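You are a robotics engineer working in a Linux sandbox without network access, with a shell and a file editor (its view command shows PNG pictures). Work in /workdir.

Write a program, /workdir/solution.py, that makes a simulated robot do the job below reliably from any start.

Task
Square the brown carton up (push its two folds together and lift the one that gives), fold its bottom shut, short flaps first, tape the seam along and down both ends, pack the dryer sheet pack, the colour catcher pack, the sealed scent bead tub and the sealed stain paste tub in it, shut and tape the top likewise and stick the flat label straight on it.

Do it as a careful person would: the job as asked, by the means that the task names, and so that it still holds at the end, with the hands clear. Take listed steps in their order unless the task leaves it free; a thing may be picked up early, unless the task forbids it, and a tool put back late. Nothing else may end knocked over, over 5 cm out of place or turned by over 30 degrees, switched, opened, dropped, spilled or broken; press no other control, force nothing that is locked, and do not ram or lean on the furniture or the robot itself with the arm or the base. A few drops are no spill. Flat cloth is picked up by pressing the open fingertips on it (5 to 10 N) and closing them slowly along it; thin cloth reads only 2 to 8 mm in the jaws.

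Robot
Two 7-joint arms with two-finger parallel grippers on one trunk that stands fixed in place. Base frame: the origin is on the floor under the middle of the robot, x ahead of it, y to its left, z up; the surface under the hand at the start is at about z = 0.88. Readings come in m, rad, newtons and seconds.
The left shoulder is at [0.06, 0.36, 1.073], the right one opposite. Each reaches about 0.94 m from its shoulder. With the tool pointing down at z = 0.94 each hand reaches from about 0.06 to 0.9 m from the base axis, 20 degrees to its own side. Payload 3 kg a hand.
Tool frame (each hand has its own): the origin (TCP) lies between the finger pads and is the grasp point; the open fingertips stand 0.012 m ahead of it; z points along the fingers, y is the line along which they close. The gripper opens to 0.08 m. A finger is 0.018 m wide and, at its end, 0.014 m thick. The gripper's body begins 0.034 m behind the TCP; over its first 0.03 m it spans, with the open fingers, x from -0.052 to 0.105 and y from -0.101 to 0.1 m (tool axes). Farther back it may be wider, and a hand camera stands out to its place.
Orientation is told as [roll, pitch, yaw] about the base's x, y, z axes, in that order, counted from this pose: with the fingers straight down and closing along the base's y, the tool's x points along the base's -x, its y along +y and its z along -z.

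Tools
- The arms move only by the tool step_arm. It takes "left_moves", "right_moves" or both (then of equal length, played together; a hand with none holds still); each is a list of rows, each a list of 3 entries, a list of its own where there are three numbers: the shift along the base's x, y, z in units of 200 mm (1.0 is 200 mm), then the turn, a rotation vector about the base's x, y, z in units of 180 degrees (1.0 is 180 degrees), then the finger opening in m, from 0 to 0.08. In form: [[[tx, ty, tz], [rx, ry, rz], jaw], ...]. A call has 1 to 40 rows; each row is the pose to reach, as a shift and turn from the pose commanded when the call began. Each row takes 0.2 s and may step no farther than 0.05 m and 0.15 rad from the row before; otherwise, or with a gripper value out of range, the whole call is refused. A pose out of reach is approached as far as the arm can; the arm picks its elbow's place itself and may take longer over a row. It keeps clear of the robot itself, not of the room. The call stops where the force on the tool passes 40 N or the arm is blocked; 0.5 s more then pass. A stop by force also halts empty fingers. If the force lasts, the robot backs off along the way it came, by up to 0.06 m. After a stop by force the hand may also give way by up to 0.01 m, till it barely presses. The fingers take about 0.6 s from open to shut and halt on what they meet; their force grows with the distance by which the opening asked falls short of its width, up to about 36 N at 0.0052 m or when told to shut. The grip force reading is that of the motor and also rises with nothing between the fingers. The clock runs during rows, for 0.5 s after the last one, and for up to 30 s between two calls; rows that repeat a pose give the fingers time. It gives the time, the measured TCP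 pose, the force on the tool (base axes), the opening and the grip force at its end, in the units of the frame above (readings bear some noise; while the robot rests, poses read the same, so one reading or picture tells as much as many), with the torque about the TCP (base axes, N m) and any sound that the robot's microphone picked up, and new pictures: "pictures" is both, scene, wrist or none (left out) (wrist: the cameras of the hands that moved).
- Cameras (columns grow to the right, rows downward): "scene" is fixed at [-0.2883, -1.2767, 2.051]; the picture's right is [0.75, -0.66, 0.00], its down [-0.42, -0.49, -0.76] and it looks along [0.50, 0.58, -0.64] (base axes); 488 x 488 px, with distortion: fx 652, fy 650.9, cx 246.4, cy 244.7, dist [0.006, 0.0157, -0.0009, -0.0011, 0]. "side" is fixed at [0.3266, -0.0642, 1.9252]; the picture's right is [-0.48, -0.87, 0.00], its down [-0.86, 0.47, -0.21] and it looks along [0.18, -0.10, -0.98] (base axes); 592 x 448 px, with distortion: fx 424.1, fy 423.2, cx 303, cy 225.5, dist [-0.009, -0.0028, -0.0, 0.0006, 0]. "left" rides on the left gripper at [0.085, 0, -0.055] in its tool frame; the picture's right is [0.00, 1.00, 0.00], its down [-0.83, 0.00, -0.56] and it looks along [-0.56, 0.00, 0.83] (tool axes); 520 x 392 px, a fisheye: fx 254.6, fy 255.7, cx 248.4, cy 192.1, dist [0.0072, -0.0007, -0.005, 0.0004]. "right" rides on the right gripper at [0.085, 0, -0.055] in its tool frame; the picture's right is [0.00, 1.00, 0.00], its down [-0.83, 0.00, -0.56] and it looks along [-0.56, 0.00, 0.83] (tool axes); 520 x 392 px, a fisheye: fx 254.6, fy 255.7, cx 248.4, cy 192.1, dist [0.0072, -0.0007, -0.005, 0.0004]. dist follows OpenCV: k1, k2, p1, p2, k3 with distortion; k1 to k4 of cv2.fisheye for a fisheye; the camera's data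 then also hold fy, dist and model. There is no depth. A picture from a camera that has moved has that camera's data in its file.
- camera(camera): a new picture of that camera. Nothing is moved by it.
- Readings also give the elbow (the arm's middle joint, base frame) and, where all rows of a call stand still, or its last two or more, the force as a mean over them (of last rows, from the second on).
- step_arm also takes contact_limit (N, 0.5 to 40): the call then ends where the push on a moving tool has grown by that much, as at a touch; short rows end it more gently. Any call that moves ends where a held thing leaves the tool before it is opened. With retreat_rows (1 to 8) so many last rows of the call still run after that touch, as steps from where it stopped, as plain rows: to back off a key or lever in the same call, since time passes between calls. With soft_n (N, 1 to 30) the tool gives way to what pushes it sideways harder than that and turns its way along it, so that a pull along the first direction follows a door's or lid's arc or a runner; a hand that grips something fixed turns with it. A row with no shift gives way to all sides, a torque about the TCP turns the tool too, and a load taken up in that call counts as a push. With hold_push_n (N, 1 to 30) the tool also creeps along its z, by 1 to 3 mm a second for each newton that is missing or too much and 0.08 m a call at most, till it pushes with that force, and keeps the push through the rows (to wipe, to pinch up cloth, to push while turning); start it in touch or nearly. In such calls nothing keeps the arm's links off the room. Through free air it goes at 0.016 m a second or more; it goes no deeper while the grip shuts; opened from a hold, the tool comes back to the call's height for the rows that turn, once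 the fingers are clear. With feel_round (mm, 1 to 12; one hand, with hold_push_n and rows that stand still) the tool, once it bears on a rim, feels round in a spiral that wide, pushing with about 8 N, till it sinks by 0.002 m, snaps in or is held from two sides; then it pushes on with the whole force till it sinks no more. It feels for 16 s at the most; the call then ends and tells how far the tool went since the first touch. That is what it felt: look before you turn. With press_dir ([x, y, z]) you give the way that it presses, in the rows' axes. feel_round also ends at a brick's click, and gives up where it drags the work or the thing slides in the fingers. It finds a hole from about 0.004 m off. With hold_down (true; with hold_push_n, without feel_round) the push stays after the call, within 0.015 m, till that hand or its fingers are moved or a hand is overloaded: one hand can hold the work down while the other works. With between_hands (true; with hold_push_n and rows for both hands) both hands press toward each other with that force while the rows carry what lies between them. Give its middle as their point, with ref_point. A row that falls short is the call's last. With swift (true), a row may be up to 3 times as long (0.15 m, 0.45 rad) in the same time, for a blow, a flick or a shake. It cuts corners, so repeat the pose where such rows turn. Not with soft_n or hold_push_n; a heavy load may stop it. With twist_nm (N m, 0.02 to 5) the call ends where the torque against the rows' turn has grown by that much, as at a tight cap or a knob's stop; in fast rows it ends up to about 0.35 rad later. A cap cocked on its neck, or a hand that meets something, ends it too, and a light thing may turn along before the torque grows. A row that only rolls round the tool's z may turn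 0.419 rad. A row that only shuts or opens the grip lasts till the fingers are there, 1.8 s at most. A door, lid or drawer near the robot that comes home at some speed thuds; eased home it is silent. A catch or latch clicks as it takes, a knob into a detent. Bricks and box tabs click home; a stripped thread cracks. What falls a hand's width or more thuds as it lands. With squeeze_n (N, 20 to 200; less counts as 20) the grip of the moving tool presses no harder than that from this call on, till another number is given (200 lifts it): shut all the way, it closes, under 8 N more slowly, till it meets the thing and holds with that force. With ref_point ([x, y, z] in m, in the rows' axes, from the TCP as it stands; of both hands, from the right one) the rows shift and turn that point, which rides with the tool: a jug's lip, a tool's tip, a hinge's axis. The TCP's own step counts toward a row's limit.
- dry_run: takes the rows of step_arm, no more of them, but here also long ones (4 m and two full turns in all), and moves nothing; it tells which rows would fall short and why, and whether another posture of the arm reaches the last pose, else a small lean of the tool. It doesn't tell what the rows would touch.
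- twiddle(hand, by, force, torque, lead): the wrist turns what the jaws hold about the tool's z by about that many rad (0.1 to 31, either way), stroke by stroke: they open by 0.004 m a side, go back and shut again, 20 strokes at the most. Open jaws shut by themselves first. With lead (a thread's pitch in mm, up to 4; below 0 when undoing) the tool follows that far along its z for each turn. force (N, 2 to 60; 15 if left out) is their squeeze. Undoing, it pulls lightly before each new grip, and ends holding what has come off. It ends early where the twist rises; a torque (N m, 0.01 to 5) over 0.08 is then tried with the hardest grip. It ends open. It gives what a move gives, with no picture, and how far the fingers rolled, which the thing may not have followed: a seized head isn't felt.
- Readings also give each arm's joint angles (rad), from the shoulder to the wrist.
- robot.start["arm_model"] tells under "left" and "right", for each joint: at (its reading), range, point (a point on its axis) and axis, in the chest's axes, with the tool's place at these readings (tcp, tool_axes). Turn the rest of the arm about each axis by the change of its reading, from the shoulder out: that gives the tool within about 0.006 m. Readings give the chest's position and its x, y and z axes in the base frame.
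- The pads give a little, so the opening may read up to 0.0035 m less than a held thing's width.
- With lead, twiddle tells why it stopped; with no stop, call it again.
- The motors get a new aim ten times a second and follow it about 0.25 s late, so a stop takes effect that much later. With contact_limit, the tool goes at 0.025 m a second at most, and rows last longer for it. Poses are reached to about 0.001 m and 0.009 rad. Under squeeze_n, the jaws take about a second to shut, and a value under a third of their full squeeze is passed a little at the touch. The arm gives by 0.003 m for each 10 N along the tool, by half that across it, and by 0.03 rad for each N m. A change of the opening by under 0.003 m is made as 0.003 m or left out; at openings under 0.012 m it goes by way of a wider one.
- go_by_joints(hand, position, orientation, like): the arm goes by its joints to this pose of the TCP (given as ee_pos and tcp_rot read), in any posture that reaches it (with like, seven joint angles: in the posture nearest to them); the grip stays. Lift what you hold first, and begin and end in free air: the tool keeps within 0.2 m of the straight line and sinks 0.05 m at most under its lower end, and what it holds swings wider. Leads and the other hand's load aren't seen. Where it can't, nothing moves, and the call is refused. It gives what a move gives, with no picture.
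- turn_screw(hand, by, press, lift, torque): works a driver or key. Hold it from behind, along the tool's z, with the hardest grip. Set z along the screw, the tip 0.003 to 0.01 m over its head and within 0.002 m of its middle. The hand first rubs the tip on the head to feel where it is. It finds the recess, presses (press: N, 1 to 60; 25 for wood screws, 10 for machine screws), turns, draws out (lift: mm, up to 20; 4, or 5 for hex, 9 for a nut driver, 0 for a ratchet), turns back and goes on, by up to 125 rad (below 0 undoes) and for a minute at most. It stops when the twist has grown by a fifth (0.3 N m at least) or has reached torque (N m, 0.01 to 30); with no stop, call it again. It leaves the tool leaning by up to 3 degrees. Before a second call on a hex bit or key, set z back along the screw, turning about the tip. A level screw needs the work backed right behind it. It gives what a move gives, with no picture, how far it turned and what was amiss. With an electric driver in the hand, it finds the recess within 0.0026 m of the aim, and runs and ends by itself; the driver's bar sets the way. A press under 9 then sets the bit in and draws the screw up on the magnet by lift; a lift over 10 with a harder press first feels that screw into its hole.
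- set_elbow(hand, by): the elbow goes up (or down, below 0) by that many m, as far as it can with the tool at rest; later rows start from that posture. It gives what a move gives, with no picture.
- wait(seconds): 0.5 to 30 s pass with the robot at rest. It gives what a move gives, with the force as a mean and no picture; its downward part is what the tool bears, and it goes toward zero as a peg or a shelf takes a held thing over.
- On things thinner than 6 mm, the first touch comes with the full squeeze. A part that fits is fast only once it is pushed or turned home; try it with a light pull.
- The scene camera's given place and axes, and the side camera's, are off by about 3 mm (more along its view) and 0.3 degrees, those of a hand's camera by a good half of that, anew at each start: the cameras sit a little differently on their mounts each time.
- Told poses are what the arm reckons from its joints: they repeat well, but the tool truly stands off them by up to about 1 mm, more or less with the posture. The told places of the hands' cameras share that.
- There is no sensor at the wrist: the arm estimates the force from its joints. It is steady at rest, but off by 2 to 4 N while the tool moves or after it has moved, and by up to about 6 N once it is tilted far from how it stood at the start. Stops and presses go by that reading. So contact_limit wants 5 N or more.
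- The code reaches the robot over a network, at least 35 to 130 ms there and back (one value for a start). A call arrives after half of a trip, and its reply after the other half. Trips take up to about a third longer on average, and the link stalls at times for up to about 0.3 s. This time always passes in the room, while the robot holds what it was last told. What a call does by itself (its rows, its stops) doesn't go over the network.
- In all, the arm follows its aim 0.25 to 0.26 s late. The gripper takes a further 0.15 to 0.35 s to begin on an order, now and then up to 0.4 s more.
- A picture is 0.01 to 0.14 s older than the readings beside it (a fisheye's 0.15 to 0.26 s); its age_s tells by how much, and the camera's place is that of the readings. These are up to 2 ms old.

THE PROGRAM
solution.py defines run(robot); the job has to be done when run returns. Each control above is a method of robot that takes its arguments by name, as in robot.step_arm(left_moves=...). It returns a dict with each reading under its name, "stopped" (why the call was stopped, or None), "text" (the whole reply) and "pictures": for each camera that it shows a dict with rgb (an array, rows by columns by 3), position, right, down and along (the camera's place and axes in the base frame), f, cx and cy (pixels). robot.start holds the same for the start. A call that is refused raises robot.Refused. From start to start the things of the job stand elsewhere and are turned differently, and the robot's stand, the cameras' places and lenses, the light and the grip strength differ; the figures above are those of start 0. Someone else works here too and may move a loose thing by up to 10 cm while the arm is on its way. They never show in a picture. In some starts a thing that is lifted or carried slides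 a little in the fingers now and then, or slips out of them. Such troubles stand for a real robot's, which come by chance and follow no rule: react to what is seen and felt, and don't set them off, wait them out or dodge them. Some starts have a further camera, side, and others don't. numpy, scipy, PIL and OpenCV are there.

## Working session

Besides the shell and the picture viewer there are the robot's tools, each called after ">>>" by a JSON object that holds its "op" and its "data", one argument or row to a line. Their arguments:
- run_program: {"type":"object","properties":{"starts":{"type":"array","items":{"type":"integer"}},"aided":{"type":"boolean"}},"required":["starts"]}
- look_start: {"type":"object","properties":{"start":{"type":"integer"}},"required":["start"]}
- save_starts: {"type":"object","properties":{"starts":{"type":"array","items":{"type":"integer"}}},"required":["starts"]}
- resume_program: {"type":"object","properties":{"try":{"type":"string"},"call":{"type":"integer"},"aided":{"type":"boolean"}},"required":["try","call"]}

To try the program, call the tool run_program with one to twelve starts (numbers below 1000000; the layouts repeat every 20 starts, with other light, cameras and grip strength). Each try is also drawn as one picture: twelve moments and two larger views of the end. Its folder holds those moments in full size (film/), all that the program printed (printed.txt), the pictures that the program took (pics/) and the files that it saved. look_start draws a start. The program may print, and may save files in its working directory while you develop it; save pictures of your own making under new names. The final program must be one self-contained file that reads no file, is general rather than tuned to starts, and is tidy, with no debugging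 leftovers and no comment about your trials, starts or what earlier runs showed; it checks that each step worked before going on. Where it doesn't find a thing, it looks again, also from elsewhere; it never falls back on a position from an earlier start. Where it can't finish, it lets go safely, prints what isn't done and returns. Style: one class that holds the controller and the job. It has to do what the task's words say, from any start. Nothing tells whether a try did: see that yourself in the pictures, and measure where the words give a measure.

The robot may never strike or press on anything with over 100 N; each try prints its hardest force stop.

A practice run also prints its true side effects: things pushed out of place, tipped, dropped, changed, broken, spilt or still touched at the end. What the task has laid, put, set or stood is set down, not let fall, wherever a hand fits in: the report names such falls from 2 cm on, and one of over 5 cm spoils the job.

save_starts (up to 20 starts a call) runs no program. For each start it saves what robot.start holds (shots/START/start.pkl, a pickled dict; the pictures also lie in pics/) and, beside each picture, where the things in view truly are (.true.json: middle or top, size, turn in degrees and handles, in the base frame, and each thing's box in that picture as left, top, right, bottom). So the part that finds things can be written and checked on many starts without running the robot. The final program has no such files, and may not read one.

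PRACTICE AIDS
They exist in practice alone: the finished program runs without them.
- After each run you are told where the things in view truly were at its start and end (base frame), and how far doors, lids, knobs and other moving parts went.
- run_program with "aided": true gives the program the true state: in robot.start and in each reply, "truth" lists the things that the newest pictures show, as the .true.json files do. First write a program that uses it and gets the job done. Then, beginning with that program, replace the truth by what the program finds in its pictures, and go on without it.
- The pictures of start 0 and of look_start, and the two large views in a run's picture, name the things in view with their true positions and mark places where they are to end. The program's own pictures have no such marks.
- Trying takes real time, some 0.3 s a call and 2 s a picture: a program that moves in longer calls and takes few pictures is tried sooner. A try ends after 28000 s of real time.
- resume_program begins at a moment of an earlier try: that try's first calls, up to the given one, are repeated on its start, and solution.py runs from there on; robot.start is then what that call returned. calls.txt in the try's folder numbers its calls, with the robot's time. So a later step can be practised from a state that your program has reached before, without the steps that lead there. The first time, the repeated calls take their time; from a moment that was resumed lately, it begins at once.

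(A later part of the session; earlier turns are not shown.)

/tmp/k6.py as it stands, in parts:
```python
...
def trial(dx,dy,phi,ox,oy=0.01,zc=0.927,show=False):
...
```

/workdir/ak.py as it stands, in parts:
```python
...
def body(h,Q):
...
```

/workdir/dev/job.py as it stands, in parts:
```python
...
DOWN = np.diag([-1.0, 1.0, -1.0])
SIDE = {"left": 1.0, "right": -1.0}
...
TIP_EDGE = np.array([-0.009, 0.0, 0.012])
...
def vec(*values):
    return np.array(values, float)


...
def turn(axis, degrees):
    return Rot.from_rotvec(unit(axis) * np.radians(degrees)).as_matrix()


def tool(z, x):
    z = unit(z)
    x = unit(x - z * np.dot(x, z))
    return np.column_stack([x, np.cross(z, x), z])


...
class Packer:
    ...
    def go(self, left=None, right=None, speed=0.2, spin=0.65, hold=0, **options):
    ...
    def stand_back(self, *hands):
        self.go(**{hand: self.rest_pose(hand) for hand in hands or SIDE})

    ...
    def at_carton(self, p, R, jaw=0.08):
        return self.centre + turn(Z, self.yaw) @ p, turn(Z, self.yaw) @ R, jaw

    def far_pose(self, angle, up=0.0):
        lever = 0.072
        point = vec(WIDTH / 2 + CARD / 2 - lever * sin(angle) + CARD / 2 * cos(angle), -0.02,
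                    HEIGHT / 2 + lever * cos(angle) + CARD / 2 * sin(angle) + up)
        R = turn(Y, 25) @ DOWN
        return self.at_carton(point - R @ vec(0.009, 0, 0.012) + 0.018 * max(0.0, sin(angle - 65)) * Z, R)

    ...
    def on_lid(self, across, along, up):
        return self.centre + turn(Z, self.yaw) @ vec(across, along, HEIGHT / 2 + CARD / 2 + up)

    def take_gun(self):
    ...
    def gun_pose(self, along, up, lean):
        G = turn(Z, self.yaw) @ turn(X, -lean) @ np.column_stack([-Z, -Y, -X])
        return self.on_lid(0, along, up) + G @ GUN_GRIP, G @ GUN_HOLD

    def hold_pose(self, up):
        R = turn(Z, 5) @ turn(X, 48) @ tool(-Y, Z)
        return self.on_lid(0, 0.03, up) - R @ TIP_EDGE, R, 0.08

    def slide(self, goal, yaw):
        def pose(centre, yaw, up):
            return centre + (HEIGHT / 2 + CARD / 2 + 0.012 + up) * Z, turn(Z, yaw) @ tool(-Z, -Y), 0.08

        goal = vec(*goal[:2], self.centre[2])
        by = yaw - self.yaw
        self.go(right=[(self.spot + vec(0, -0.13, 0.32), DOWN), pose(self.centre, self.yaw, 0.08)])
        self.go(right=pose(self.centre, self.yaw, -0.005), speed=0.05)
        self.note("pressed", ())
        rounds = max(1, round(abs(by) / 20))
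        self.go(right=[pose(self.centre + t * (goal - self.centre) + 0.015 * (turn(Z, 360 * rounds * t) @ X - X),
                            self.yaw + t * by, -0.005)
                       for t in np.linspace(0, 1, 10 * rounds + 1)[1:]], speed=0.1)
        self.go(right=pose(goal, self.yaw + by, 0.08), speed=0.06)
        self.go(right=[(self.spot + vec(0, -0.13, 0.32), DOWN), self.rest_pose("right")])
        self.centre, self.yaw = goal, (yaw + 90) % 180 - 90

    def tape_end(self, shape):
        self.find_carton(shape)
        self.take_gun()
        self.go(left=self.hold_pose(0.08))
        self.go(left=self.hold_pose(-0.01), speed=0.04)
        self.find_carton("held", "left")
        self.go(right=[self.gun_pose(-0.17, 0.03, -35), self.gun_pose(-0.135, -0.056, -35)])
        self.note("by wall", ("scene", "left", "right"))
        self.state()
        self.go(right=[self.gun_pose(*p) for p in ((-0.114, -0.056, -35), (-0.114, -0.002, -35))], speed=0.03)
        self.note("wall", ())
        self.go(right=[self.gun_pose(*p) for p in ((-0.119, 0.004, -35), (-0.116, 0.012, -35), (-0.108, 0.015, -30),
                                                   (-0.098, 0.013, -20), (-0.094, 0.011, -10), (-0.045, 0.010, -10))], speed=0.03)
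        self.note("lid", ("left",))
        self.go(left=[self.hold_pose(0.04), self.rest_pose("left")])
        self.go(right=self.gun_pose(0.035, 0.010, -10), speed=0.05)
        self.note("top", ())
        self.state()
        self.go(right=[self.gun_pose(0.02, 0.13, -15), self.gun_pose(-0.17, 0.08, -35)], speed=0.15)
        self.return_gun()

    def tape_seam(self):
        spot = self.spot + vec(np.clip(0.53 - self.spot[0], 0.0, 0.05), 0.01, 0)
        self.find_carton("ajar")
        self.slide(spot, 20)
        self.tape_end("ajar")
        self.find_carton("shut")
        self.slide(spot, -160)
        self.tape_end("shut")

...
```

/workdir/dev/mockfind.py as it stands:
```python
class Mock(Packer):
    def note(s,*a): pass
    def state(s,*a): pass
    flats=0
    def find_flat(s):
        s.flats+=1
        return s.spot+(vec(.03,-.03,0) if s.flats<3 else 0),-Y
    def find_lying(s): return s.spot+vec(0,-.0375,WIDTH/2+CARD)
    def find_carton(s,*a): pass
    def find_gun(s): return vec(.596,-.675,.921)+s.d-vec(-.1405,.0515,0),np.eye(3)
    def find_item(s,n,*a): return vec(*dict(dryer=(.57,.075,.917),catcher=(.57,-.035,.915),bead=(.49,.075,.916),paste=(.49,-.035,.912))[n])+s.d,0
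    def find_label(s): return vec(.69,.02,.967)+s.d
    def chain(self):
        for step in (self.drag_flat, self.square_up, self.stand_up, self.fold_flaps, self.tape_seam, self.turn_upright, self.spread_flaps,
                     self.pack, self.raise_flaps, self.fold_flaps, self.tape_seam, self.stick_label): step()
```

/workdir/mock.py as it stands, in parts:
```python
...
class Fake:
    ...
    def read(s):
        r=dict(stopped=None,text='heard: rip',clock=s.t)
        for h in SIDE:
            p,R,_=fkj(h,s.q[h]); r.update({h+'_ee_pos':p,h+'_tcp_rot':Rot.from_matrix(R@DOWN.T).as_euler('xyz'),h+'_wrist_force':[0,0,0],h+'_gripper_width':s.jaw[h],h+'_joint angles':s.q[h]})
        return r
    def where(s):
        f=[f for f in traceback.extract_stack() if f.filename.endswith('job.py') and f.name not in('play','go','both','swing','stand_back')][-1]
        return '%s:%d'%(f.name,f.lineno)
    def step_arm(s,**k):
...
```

```bash
cd /workdir && cat kin.py ak.py ortho.py mont.py
```

```text
import pickle,numpy as np
from scipy.spatial.transform import Rotation as Rot
M=pickle.load(open('/workdir/shots/11/start.pkl','rb'))['arm_model']
CH=np.array([0,0,1.0731])
def fk(h,q):
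    m=M[h]; R=np.eye(3); t=np.zeros(3); P=[];A=[]
    for i in range(7):
        a=np.array(m['axis'][i]); a/=np.linalg.norm(a); p=np.array(m['point'][i])
        P.append(R@p+t+CH); A.append(R@a)
        Ri=Rot.from_rotvec(a*(q[i]-m['at'][i])).as_matrix()
        t=R@(p-Ri@p)+t; R=R@Ri
    return R@np.array(m['tcp'])+t+CH, R@np.array(m['tool_axes']).T, np.array(P), np.array(A)
def ik(h,p,R,q,iters=150,center=0.05):
    lo,hi=np.array(M[h]['range']).T; q=np.array(q,float)
    for k in range(iters):
        p0,R0,P,A=fk(h,q)
        e=np.r_[p-p0,0.3*Rot.from_matrix(R@R0.T).as_rotvec()]
        J=np.vstack([np.cross(A,p0-P).T,0.3*A.T])
        Jp=J.T@np.linalg.inv(J@J.T+1e-4*np.eye(6))
        z=(2*q-lo-hi)/(hi-lo)
        dq=Jp@e+(np.eye(7)-Jp@J)@(-center*z**5*6)*(k<iters-15)
        dq*=min(1,0.2/(np.abs(dq).max()+1e-9))
        q=np.clip(q+dq,lo,hi)
    p0,R0,P,A=fk(h,q)
    return q,np.linalg.norm(p-p0)+0.3*np.linalg.norm(Rot.from_matrix(R@R0.T).as_rotvec()),np.minimum(q-lo,hi-q).min(),P
"""analytic panda IK + sphere model (dev only)"""
import numpy as np
LO=np.array([-2.862,-1.728,-2.862,0.105,-2.862,-0.576,-3.648]); HI=np.array([2.862,1.728,2.862,3.037,2.862,3.124,2.077])
def Rz(a):
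    c,s=np.cos(a),np.sin(a); o=np.zeros_like(a); return np.stack([np.stack([c,-s,o],-1),np.stack([s,c,o],-1),np.stack([o,o,o+1],-1)],-2)
def Ry(a):
    c,s=np.cos(a),np.sin(a); o=np.zeros_like(a); return np.stack([np.stack([c,o,s],-1),np.stack([o,o+1,o],-1),np.stack([-s,o,c],-1)],-2)
def SH(h): return np.array([.06,.36 if h=='left' else -.36,1.073])
def wrap(a): return (a+np.pi)%(2*np.pi)-np.pi
def iks(h,p,R,n=240):
    s=-1 if h=='left' else 1
    q7=np.linspace(LO[6],HI[6],n)*s
    R6=R@Rz(-q7); d=p-R6@np.array([-.088,0,.207])-SH(h)
    l1,l2=np.hypot(.0825,.316),np.hypot(.0825,.384)
    c=((d*d).sum(1)-l1*l1-l2*l2)/(2*l1*l2); ok=np.abs(c)<1
    q4=np.arccos(np.clip(c,-1,1))+np.arctan2(.0825,.316)+np.arctan2(.0825,.384)
    v4=Ry(-q4)@np.array([.0825,0,.316])+np.array([-.0825,0,.384])
    v6=np.einsum('nji,nj->ni',R6,d)
    sn=-v6[:,1]/v4[:,0]; ok&=np.abs(sn)<1
    out=[]
    for q5 in (np.arcsin(np.clip(sn,-1,1)),wrap(np.pi-np.arcsin(np.clip(sn,-1,1)))):
        q6=np.arctan2(np.cos(q5)*v4[:,0],v4[:,2])-np.arctan2(v6[:,0],v6[:,2]); q6=wrap(q6-1.3)+1.3
        R3=R6@Ry(-q6)@Rz(-q5)@Ry(-q4)
        q2=np.arccos(np.clip(R3[:,2,2],-1,1)); q1=np.arctan2(R3[:,1,2],R3[:,0,2]); q3=np.arctan2(R3[:,2,1],-R3[:,2,0])
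        for a,b,e in ((q1,q2,q3),(wrap(q1+np.pi),-q2,wrap(q3+np.pi))):
            out.append(np.stack([a*s,b,e*s,q4,q5*s,q6,q7*s],1)[ok])
    Q=np.vstack(out); return Q[margin(Q)>0]
def margin(Q): return np.minimum(np.minimum(Q-LO,HI-Q).min(-1),(Q[...,3]-0.467)*0.6)
def seg(a,b,r,n): return [(*(np.array(a)+(np.array(b)-np.array(a))*t),r) for t in np.linspace(0,1,n)]
LINK={0:seg((0,0,-.3),(0,0,-.06),.065,4),2:seg((0,-.06,0),(0,.06,0),.062,3),3:seg((0,0,.09),(0,0,.24),.06,3),4:seg((0,-.05,0),(0,.05,0),.06,2),
      5:seg((0,0,-.31),(0,0,-.19),.057,3)+seg((0,.06,-.15),(0,.08,0),.04,4),6:seg((0,-.0,0),(0,.07,0),.05,2),7:seg((0,0,-.04),(0,0,.08),.048,3)+seg((0,-.07,.135),(0,.07,.135),.035,5)+[(.085,0,.145,.025),(-.04,0,.15,.025),(0,.045,.195,.02),(0,-.045,.195,.02)]}
LINK={k:np.array(v) for k,v in LINK.items()}
RAD=np.concatenate([v[:,3] for v in LINK.values()]); IDX=np.concatenate([[k]*len(v) for k,v in LINK.items()])
def body(h,Q):
    s=-1 if h=='left' else 1; n=len(Q); out=[]
    def add(k,R,o): out.append(np.einsum('nij,kj->nki',R,LINK[k][:,:3])+o[:,None])
    o=np.tile(SH(h),(n,1)); add(0,np.tile(np.eye(3),(n,1,1)),o)
    R=Rz(s*Q[:,0])@Ry(Q[:,1]); add(2,R,o); R=R@Rz(s*Q[:,2]); add(3,R,o)
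    o=o+R@np.array([.0825,0,.316]); R=R@Ry(Q[:,3]); add(4,R,o)
    o=o+R@np.array([-.0825,0,.384]); R=R@Rz(s*Q[:,4]); add(5,R,o); R=R@Ry(Q[:,5]); add(6,R,o)
    o=o+R@np.array([-.088,0,0]); R=R@Rz(s*Q[:,6]); add(7,R,o)
    return np.concatenate(out,1)
if __name__=='__main__':
    from kin import fk
    for h,q in (('left',[0.64,0.61,0.44,1.41,0.44,0.75,1.96]),('right',[0.7,-0.96,-0.8,2.62,-1.2,0.6,-2.2])):
        p,R,_,_=fk(h,q); Q=iks(h,p,R); k=np.abs(Q-q).sum(1).argmin(); print(len(Q),Q[k].round(2),margin(Q).max())
import numpy as np,cv2,pickle
def project(pic,P):
    d=np.asarray(P,float)-pic['position']
    x,y,z=d@pic['right'],d@pic['down'],d@pic['along']
    k=pic['dist']
    if pic['model']=='fisheye':
        r=np.hypot(x,y)+1e-12; t=np.arctan2(r,z)
        s=t*(1+k[0]*t**2+k[1]*t**4+k[2]*t**6+k[3]*t**8)/r
        a,b=x*s,y*s
    else:
        a,b=x/z,y/z; r2=a*a+b*b; s=1+k[0]*r2+k[1]*r2*r2+k[4]*r2**3
        a,b=a*s+2*k[2]*a*b+k[3]*(r2+2*a*a),b*s+k[2]*(r2+2*b*b)+2*k[3]*a*b
    return np.stack([pic['f']*a+pic['cx'],pic['fy']*b+pic['cy']],-1)
def ortho(pic,x0,x1,y0,y1,z,res):
    xs=np.arange(x1,x0,-res); ys=np.arange(y1,y0,-res)
    Xg,Yg=np.meshgrid(xs,ys,indexing='ij')
    uv=project(pic,np.stack([Xg,Yg,np.full_like(Xg,z)],-1)).astype(np.float32)
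    return cv2.remap(np.ascontiguousarray(pic['rgb'][:,:,::-1]),uv[...,0],uv[...,1],cv2.INTER_CUBIC)
import sys,pickle,cv2,numpy as np,glob
run=sys.argv[1]
d=sorted(glob.glob(f'runs/{run}*'))[-1]
S=pickle.load(open(d+'/shots.pkl','rb'))
idx=eval(sys.argv[2]) if len(sys.argv)>2 and sys.argv[2]!='all' else range(len(S))
cols=int(sys.argv[3]) if len(sys.argv)>3 else 3
W=int(sys.argv[4]) if len(sys.argv)>4 else 520
ims=[]
for i in idx:
    if i>=len(S): break
    tag,cam,pic=S[i][:3]
    im=pic['rgb'][:,:,::-1]
    s=min(W/im.shape[1],W*0.77/im.shape[0])
    im=cv2.resize(im,None,fx=s,fy=s,interpolation=cv2.INTER_CUBIC if s>1 else cv2.INTER_AREA)
    c=np.zeros((int(W*0.77)+1,W+1,3),np.uint8); c[:im.shape[0],:im.shape[1]]=im
    cv2.putText(c,f'{i} {tag} {cam}',(3,14),0,0.5,(0,255,255),1)
    ims.append(c)
while len(ims)%cols: ims.append(np.zeros_like(ims[0]))
cv2.imwrite('v/m.png',np.vstack([np.hstack(ims[i:i+cols]) for i in range(0,len(ims),cols)]))
```

```bash
cd /workdir && python3 - <<'E'
s=open('mock.py').read()
s=s.replace("""f.name not in('play','go','both','swing','stand_back')][-1]
        return '%s:%d'%(f.name,f.lineno)""","""f.name not in('play','go','both','swing','stand_back')]
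        return '%s:%d'%(f[-1].name,f[-1].lineno) if f else 'x'""")
open('mock.py','w').write(s)
E
time python3 /tmp/k6.py
```

```text
(0, 0) 0.927 20: m0.36(J7) t0.10 a0.07 b0.11 | 35: m0.29(J7) t0.10 a0.07 b0.11 | 50: m0.20(J7) t0.10 a0.08 b0.11 | 65: m0.06(J7) t0.10 a0.08 b0.11 |
(0, 0) 1.0195 20: m0.14(J7) t0.19 a0.07 b0.11 | 35: m0.10(J7) t0.19 a0.07 b0.11 | 50:FAIL m0.00(J7) t0.19 a0.08 b0.11 | 65:FAIL m0.00(J7) t0.21 a0.08 b0.10 |
(-0.1, 0.05) 0.927 20: m0.35(J4) t0.10 a0.07 b0.11 | 35: m0.34(J4) t0.10 a0.07 b0.11 | 50: m0.30(J7) t0.10 a0.08 b0.11 | 65: m0.24(J7) t0.10 a0.08 b0.11 |
(-0.1, 0.05) 1.0195 20: m0.01(J7) t0.18 a0.07 b0.11 | 35: m0.15(J7) t0.18 a0.07 b0.11 | 50: m0.13(J7) t0.18 a0.08 b0.11 | 65: m0.06(J7) t0.18 a0.08 b0.11 |
(-0.1, 0.15) 0.927 20: m0.10(J5) t0.10 a0.07 b0.11 | 35: m0.39(J7) t0.10 a0.07 b0.11 | 50: m0.32(J7) t0.10 a0.08 b0.11 | 65: m0.25(J7) t0.10 a0.08 b0.11 |
(-0.1, 0.15) 1.0195 20:FAIL m0.01(J7) t0.18 a0.07 b0.11 | 35: m0.08(J7) t0.18 a0.07 b0.11 | 50: m0.13(J7) t0.18 a0.08 b0.11 | 65: m0.08(J7) t0.18 a0.08 b0.11 |
(0.067, 0.154) 0.927 20: m0.03(J5) t0.10 a0.07 b0.11 | 35: m0.31(J7) t0.10 a0.08 b0.11 | 50: m0.20(J7) t0.10 a0.08 b0.11 | 65: m0.04(J7) t0.10 a0.08 b0.11 |
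(0.067, 0.154) 1.0195 20: m0.00(J7) t0.19 a0.07 b0.11 | 35: m0.10(J7) t0.19 a0.08 b0.11 | 50: m0.01(J7) t0.19 a0.08 b0.11 | 65:FAIL m0.00(J7) t0.18 a0.06 b0.09 |
(0, 0.2) 0.927 20: m0.00(J5) t0.10 a0.07 b0.11 | 35: m0.36(J7) t0.10 a0.08 b0.11 | 50: m0.26(J7) t0.10 a0.08 b0.11 | 65: m0.15(J7) t0.10 a0.08 b0.11 |
(0, 0.2) 1.0195 20:FAIL m0.00(J4) t0.00 a0.07 b-0.01 | 35: m0.12(J7) t0.19 a0.08 b0.11 | 50: m0.07(J7) t0.19 a0.08 b0.11 | 65:FAIL m0.01(J7) t0.19 a0.08 b0.11 |
real	0m7.589s
user	0m7.503s
sys	0m0.188s
```

View /workdir/start0/pics/000_scene.png

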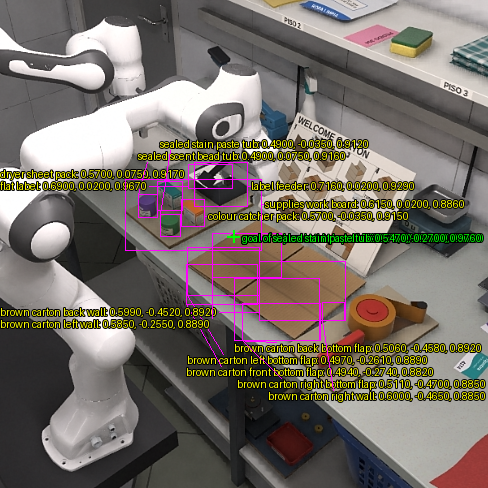

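```bash
cd /workdir && cat > /tmp/k7.py <<'E'
import sys; sys.path[:0]=['/workdir','/tmp']
from k6 import *
print(trial(-.1,.15,35,.05,zc=1.0195,show=True))
print(trial(0,0,35,.01,zc=1.0195,show=True))
E
python3 /tmp/k7.py
```

```text
[-0.06 -0.52 -0.33  2.33 -0.07  1.14 -0.24]
[-0.07 -0.35 -0.32  2.11  0.07  1.37  0.05]
[-0.08 -0.19 -0.33  1.91  0.24  1.58  0.33]
[-0.1  -0.06 -0.36  1.76  0.43  1.74  0.64]
[-0.12  0.02 -0.38  1.68  0.63  1.82  0.98]
[-0.13  0.03 -0.39  1.74  0.86  1.75  1.27]
[-0.11 -0.02 -0.37  1.87  1.09  1.56  1.5 ]
[-0.07 -0.07 -0.33  2.    1.31  1.3   1.69]
[-0.02 -0.11 -0.26  2.09  1.57  0.98  1.84]
[-0.01 -0.11 -0.25  2.19  1.65  0.97  1.71]
[ 0.01 -0.08 -0.24  2.28  1.75  0.97  1.57]
[ 0.02 -0.15 -0.22  2.31  1.74  0.93  1.6 ]
[ 0.03 -0.24 -0.18  2.3   1.68  0.85  1.65]
[ 0.06 -0.37 -0.09  2.36  1.69  0.68  1.52]
[ 0.09 -0.47  0.    2.41  1.72  0.55  1.43]
[ 0.12 -0.52  0.05  2.45  1.77  0.49  1.43]
[ 0.12 -0.52  0.05  2.45  1.77  0.49  1.43]
[ 0.12 -0.52  0.05  2.45  1.77  0.49  1.43]
[ 0.17 -0.59  0.16  2.5   1.87  0.38  1.43]
[ 0.2  -0.62  0.16  2.46  1.72  0.35  1.64]
[ 0.16 -0.63  0.13  2.38  1.47  0.41  1.92]
[ 0.13 -0.58  0.05  2.32  1.44  0.51  1.95]
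[ 0.12 -0.48 -0.06  2.28  1.46  0.62  1.91]
[ 0.1  -0.37 -0.17  2.21  1.48  0.75  1.89]
[ 0.07 -0.24 -0.26  2.12  1.5   0.88  1.9 ]
[ 0.03 -0.13 -0.34  2.03  1.44  1.09  1.86]
[-0.02 -0.07 -0.41  1.93  1.22  1.4   1.67]
[-0.05  0.   -0.45  1.8   1.01  1.64  1.44]
[-0.06  0.04 -0.46  1.7   0.79  1.8   1.19]
[-0.05  0.   -0.44  1.7   0.56  1.8   0.87]
[-0.02 -0.1  -0.42  1.8   0.36  1.69  0.54]
[-0.01 -0.24 -0.39  1.98  0.16  1.51  0.25]
[-0.   -0.41 -0.37  2.19 -0.    1.3  -0.03]
[-0.   -0.59 -0.4   2.4  -0.15  1.06 -0.3 ]
 m0.08(J7) t0.18 a0.07 b0.11
[-0.39  0.02 -0.23  1.81  0.15  1.18 -0.57]
[-0.39  0.18 -0.24  1.53  0.21  1.5  -0.21]
[-0.42  0.37 -0.25  1.22  0.34  1.81  0.14]
[-0.49  0.57 -0.24  0.89  0.55  2.07  0.55]
[-0.59  0.75 -0.18  0.61  0.79  2.21  1.05]
[-0.58  0.63 -0.16  0.87  0.96  2.06  1.35]
[-0.55  0.48 -0.16  1.2   1.13  1.83  1.56]
[-0.5   0.35 -0.15  1.46  1.31  1.56  1.74]
[-0.42  0.24 -0.12  1.66  1.49  1.25  1.91]
[-0.42  0.23 -0.1   1.79  1.53  1.23  1.79]
[-0.41  0.24 -0.09  1.89  1.58  1.21  1.67]
[-0.4   0.16 -0.09  1.95  1.58  1.19  1.69]
[-0.38  0.07 -0.08  1.96  1.55  1.15  1.71]
[-0.34 -0.09 -0.04  2.08  1.54  1.03  1.55]
[-0.31 -0.23  0.    2.19  1.56  0.92  1.44]
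[-0.29 -0.31  0.03  2.27  1.59  0.88  1.44]
[-0.29 -0.31  0.03  2.27  1.59  0.88  1.44]
[-0.29 -0.31  0.03  2.27  1.59  0.88  1.44]
[-0.25 -0.45  0.09  2.39  1.64  0.81  1.45]
[-0.25 -0.49  0.1   2.36  1.57  0.81  1.6 ]
[-0.28 -0.47  0.09  2.23  1.46  0.86  1.78]
[-0.3  -0.36  0.04  2.12  1.43  0.94  1.83]
[-0.33 -0.22 -0.02  2.02  1.44  1.02  1.84]
[-0.36 -0.06 -0.07  1.89  1.45  1.11  1.87]
[-0.39  0.11 -0.11  1.73  1.46  1.2   1.93]
[-0.45  0.27 -0.13  1.56  1.42  1.37  1.91]
[-0.51  0.39 -0.16  1.34  1.25  1.67  1.72]
[-0.56  0.54 -0.16  1.06  1.09  1.93  1.51]
[-0.59  0.7  -0.17  0.73  0.92  2.14  1.28]
[-0.55  0.7  -0.22  0.68  0.72  2.19  0.88]
[-0.44  0.5  -0.27  1.    0.48  1.99  0.4 ]
[-0.38  0.3  -0.28  1.33  0.3   1.71  0.01]
[-0.36  0.12 -0.26  1.63  0.18  1.39 -0.33]
[-0.37 -0.03 -0.27  1.9   0.15  1.07 -0.69]
 m0.10(J7) t0.19 a0.07 b0.11
```

```bash
cd /workdir && cat > /tmp/k6.py <<'E'
import sys; sys.path.insert(0,'/workdir')
from mock import *
def trial(dx,dy,phi,ox,oy=0.01,zc=0.927,show=False,my=55,hy=0,ht=42):
    f=Fake(dx,dy); c=Mock(f); c.d=f.d; c.spot=vec(.55,-.32,.88)+f.d
    c.centre=vec(c.spot[0]+ox,c.spot[1]+oy,zc); c.yaw=phi
    c.stand_back(); c.take_gun()
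    R=turn(Z,hy)@turn(X,ht)@tool(-Y,Z)
    hold=(c.on_lid(0,.03,0)-R@TIP_EDGE,R)
    c.go(left=hold); n0=len(f.rows)
    p,R1=c.gun_pose(-0.17,0.02,-10); p0,R0=c.aim['right']
    mid=((p+p0)/2+.03*Z,turn(Z,my)@tool(X-Z,Y+.5*Z))
    c.go(right=[mid,(p,R1)]); n1=len(f.rows)
    c.go(right=[c.gun_pose(*a) for a in ((-.135,-.056,-35),(-.114,-.056,-35),(-.114,0,-35),(-.094,.011,-10),(-.045,.01,-10))],speed=.1)
    c.stand_back('left')
    c.go(right=[c.gun_pose(*a) for a in ((.035,.01,-10),(.02,.13,-10),(-.17,.06,-10))],speed=.1)
    c.go(right=[mid,(p0,R0)])
    rows=f.rows[n0:]; Q={h:np.array([r[2][h] for r in rows]) for h in SIDE}; B={h:ak.body(h,Q[h]) for h in SIDE}
    m=np.minimum(Q['right']-ak.LO,ak.HI-Q['right']); err=max(r[3]['right'] for r in rows)
    ml=np.minimum(Q['left']-ak.LO,ak.HI-Q['left'])
    b=B['right']-f.d
    tab=(np.hypot(np.maximum(.4-b[...,0],0),np.maximum(b[...,2]-.892,0))-ak.RAD).min()
    arms=(np.linalg.norm(B['left'][:,:,None]-B['right'][:,None],axis=3)-ak.RAD[:,None]-ak.RAD[None]).min()
    if show:
        for q in Q['right'][::3]: print(q)
    return '%s m%.2f(J%d) q4 %.2f q6 %.2f a%.2f L%.2f(J%d)'%('FAIL' if err else '',m.min(),m.min(0).argmin()+1,Q['right'][:,3].min(),Q['right'][:,5].min(),arms,ml.min(),ml.min(0).argmin()+1)
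if __name__=='__main__':
  for d in ((0,0),(-.1,.05),(-.1,.15),(.067,.154),(0,.2)):
    ox=np.clip(.56-(.55+d[0]),-.02,.05)
    for zc in (.927,1.0195): print(d,zc,*['%d:%s |'%(phi,trial(*d,phi,ox,zc=zc)) for phi in (28,35,42)])
E
python3 /tmp/k6.py
```

```text
(0, 0) 0.927 28: m0.48(J4) q4 1.69 q6 0.61 a0.07 L0.43(J7) | 35: m0.50(J7) q4 1.68 q6 0.77 a0.07 L0.43(J7) | 42: m0.46(J7) q4 1.67 q6 0.91 a0.08 L0.43(J7) |
(0, 0) 1.0195 28: m0.24(J7) q4 1.61 q6 0.60 a0.07 L0.32(J7) | 35: m0.29(J7) q4 1.59 q6 0.75 a0.07 L0.32(J7) | 42: m0.29(J7) q4 1.56 q6 0.90 a0.08 L0.31(J7) |
(-0.1, 0.05) 0.927 28: m0.34(J4) q4 2.05 q6 0.39 a0.07 L0.47(J7) | 35: m0.34(J4) q4 2.04 q6 0.57 a0.07 L0.47(J7) | 42: m0.36(J4) q4 2.03 q6 0.73 a0.08 L0.47(J7) |
(-0.1, 0.05) 1.0195 28: m0.11(J7) q4 1.97 q6 0.44 a0.07 L0.34(J7) | 35: m0.19(J7) q4 1.95 q6 0.58 a0.07 L0.33(J7) | 42: m0.24(J7) q4 1.92 q6 0.73 a0.08 L0.33(J7) |
(-0.1, 0.15) 0.927 28: m0.31(J5) q4 2.25 q6 -0.02 a0.07 L0.60(J7) | 35: m0.45(J4) q4 2.23 q6 0.20 a0.07 L0.60(J7) | 42: m0.44(J4) q4 2.20 q6 0.41 a0.08 L0.60(J7) |
(-0.1, 0.15) 1.0195 28: m0.01(J7) q4 2.16 q6 0.09 a0.07 L0.54(J7) | 35: m0.08(J7) q4 2.14 q6 0.28 a0.07 L0.54(J7) | 42: m0.17(J7) q4 2.09 q6 0.44 a0.08 L0.54(J7) |
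(0.067, 0.154) 0.927 28: m0.38(J5) q4 1.82 q6 0.16 a0.07 L0.62(J7) | 35: m0.54(J7) q4 1.80 q6 0.34 a0.08 L0.62(J7) | 42: m0.48(J7) q4 1.78 q6 0.52 a0.08 L0.62(J7) |
(0.067, 0.154) 1.0195 28: m0.11(J7) q4 1.75 q6 0.15 a0.07 L0.51(J7) | 35: m0.19(J7) q4 1.73 q6 0.33 a0.08 L0.51(J7) | 42: m0.25(J7) q4 1.69 q6 0.49 a0.08 L0.51(J7) |
(0, 0.2) 0.927 28: m0.15(J5) q4 2.08 q6 0.02 a0.07 L0.69(J7) | 35: m0.44(J5) q4 2.06 q6 0.20 a0.08 L0.69(J7) | 42: m0.54(J7) q4 2.01 q6 0.39 a0.08 L0.69(J7) |
(0, 0.2) 1.0195 28: m0.02(J7) q4 2.00 q6 -0.00 a0.07 L0.60(J7) | 35: m0.13(J7) q4 1.98 q6 0.20 a0.08 L0.60(J7) | 42: m0.20(J7) q4 1.91 q6 0.38 a0.08 L0.60(J7) |
```

```bash
cd /workdir && python3 - <<'E'
s=open('dev/job.py').read()
s=s.replace("""        R = turn(Z, 5) @ turn(X, 48) @ tool(-Y, Z)
        return self.on_lid(0, 0.03, up) - R @ TIP_EDGE, R, 0.08""","""        R = turn(Z, 5) @ turn(X, 44) @ tool(-Y, Z)
        return self.on_lid(0, 0.035, up) - R @ TIP_EDGE, R, 0.08""")
s=s.replace("0.015 * (turn(Z, 360 * rounds * t) @ X - X)","0.015 * (turn(Z, 360 * rounds * t) @ Y - Y)")
s=s.replace("""        self.go(right=[self.gun_pose(-0.17, 0.03, -35), self.gun_pose(-0.135, -0.056, -35)])""",
"""        beside = self.gun_pose(-0.17, 0.02, -5)
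        halfway = (beside[0] + self.aim["right"][0]) / 2 + 0.03 * Z, turn(Z, 55) @ tool(X - Z, Y + Z / 2)
        self.go(right=[halfway, beside, self.gun_pose(-0.135, -0.056, -35)])""")
s=s.replace("""self.go(right=[self.gun_pose(0.02, 0.13, -15), self.gun_pose(-0.17, 0.08, -35)], speed=0.15)""",
"""self.go(right=[self.gun_pose(0.02, 0.13, -5), self.gun_pose(-0.17, 0.06, -5), halfway], speed=0.15)""")
s=s.replace("np.clip(0.53 - self.spot[0], 0.0, 0.05), 0.01, 0)","np.clip(0.53 - self.spot[0], 0.0, 0.03), 0.015, 0)")
s=s.replace("self.slide(spot, 20)","self.slide(spot, 42)").replace("self.slide(spot, -160)","self.slide(spot, -138)")
s=s.replace("""        R = turn(Y, 25) @ DOWN
        return self.at_carton(point - R @ vec(0.009, 0, 0.012)""","""        R = turn(Y, np.interp(angle, (10, 80), (-10, 25))) @ DOWN
        return self.at_carton(point - R @ vec(0.009, 0, 0.012)""")
open('dev/job.py','w').write(s)
E
grep -n "far_pose" dev/job.py; time python3 mock.py
```

```text
240:    def far_pose(self, angle, up=0.0):
263:        self.go(right=[(self.aim["right"][0] + vec(0, -0.01, 0.15),), self.far_pose(-10, 0.06), self.far_pose(-10)])
264:        self.go(right=[self.far_pose(a) for a in (0, 10, 20, 30, 40, 50, 60, 70, 80, 92)], speed=0.05)
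270:        self.go(right=self.far_pose(90, 0.08), left=self.near_pose(90, 0.08), speed=0.1)
--- layout 0 0 time 740
   arc:157 left stretch 0.770 [ 0.93  1.1  -0.05  0.77 -0.04  1.38 -0.66]
   fold_flaps:268 arms 0.011 [ 0.88  0.49 -0.09  1.72  1.68  0.71  1.08]
   tape_end:326 left limit 0.001 [ 0.94  0.43 -0.06  1.48  0.76  0.66  2.08]
   tape_end:327 left limit 0.015 [ 0.94  0.44 -0.06  1.49  0.77  0.65  2.06]
   tape_end:339 left limit 0.076 [ 0.93  0.46 -0.04  1.53  0.81  0.6   2.  ]
   spread_flaps:373 left limit 0.068 [ 0.87  0.48 -0.05  1.47  0.67  0.78  2.01]
--- layout -0.1 0.05 time 740
   fold_flaps:268 arms 0.011 [0.   0.36 0.96 2.09 1.73 0.41 0.82]
   tape_end:326 left limit 0.014 [0.2  0.37 0.84 1.97 0.56 0.25 2.06]
   tape_end:327 left limit 0.024 [0.2  0.39 0.84 1.98 0.56 0.23 2.05]
   tape_end:339 left limit 0.052 [-1.57  0.57  2.34  2.39  0.4   0.58  2.02]
--- layout -0.1 0.15 time 742
   fold_flaps:268 arms 0.011 [-0.8  -0.75  1.27  2.35  1.95  1.39  1.23]
   tape_end:343 right limit 0.001 [ 1.49 -0.99 -0.91  2.81  0.58 -0.44  2.08]
   roll_over:211 right limit 0.005 [ 1.16 -1.72 -1.41  2.57 -0.28  1.05 -1.21]
   roll_over:213 right limit 0.017 [ 1.13 -1.71 -1.72  2.61 -0.44  0.98 -1.4 ]
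   roll_over:215 right limit 0.018 [ 1.18 -1.71 -1.66  2.66 -0.43  0.9  -1.32]
   roll_over:216 right limit 0.030 [ 1.2  -1.7  -1.64  2.65 -0.39  0.91 -1.25]
   tape_end:336 right limit 0.000 [ 1.5  -1.16 -1.43  2.41  0.48  0.11  2.08]
   tape_end:340 right limit 0.001 [ 1.66 -1.15 -1.    2.8   0.76 -0.58  1.8 ]
   tape_end:331 right limit 0.000 [ 1.49 -1.14 -1.4   2.48  0.2  -0.01  2.08]
   tape_end:334 right limit 0.001 [ 1.55 -1.28 -1.56  2.4   0.31  0.08  2.08]
   stick_label:454 left limit 0.047 [-0.22  0.2   0.99  2.16 -2.81  0.09  1.06]
   stick_label:455 left limit 0.045 [-0.74  0.14  1.5   2.22 -2.82  0.05  1.08]
   stick_label:455 left jump -0.666 [-2.27  0.44  2.81  2.62 -1.72 -0.14 -0.11]
--- layout 0.067 0.154 time 742
   fold_flaps:268 arms 0.011 [-0.06  0.3   0.65  1.87  1.25  0.79  1.24]
   pack_item:418 left stretch 0.799 [ 0.69  0.82  0.03  0.8  -0.13  1.6   0.59]
   pack_item:424 left stretch 0.277 [ 0.56  1.36  1.51  0.28 -1.55  1.86  0.82]
   pack_item:406 right stretch 0.825 [ 0.74  0.75 -0.09  0.82  0.06  1.56 -0.9 ]
   pack_item:418 left FAIL -0.009 [ 0.76  1.03 -0.08  0.43 -0.04  1.77  0.71]
   pack_item:420 left limit 0.044 [ 0.65  1.29  1.42  0.15 -1.48  1.92  0.77]
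   pack_item:420 left jump -1.499 [ 0.65  1.29  1.42  0.15 -1.48  1.92  0.77]
   pack_item:420 left FAIL -0.007 [ 0.64  1.42  1.49  0.15 -1.57  1.81  0.77]
   pack_item:421 left limit 0.008 [ 0.66  1.44  1.49  0.11 -1.58  1.79  0.75]
   pack_item:421 left FAIL -0.001 [ 0.66  1.46  1.49  0.11 -1.57  1.77  0.75]
   pack_item:423 left limit 0.001 [ 0.66  1.46  1.48  0.11 -1.57  1.77  0.75]
   pack_item:424 left limit 0.068 [ 0.62  1.42  1.49  0.17 -1.57  1.81  0.78]
   pack_item:424 left FAIL -0.012 [ 0.72  0.92 -0.07  0.49  0.06  1.72 -0.89]
   pack_item:424 left jump -1.613 [ 0.77  0.99 -0.13  0.51 -0.    1.73  0.7 ]
--- layout 0 0.2 time 742
   fold_flaps:268 arms 0.011 [-0.88  0.12  1.42  2.15  1.35  0.83  1.15]
   raise_flaps:386 left limit 0.041 [-1.52  0.85  2.01  2.25  0.01  0.85  2.04]
   raise_flaps:388 left limit 0.024 [-1.37  0.64  1.87  2.2  -0.04  0.83  2.05]
   raise_flaps:389 left limit 0.001 [-0.82  0.58  1.45  2.19 -0.01  0.52  2.08]
   raise_flaps:391 left limit 0.016 [-0.79  0.56  1.43  2.18  0.02  0.51  2.06]
   raise_flaps:392 left limit 0.012 [-1.18  0.56  1.77  2.17  0.03  0.73  2.06]
   raise_flaps:393 left limit 0.029 [-1.33  0.65  1.88  2.21  0.03  0.76  2.05]
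   fold_flaps:256 left limit 0.024 [-1.45  0.98  1.93  2.4   0.2   0.64  2.05]
   fold_flaps:258 left limit 0.120 [-0.86  1.18  1.5   2.38  0.39  0.28  1.96]
   fold_flaps:266 left limit 0.119 [-0.85  1.18  1.49  2.36  0.39  0.3   1.96]
   fold_flaps:271 left limit 0.090 [-1.55  0.8   2.02  2.25  0.07  0.85  1.99]
   tape_end:326 left limit 0.013 [-0.66  0.52  1.44  2.19  0.23  0.31  2.06]
   tape_end:327 left limit 0.019 [-0.65  0.53  1.42  2.2   0.22  0.3   2.06]
   tape_end:339 left limit 0.047 [-0.58  0.58  1.34  2.22  0.21  0.23  2.03]
real	0m17.989s
user	0m17.961s
sys	0m0.145s
```

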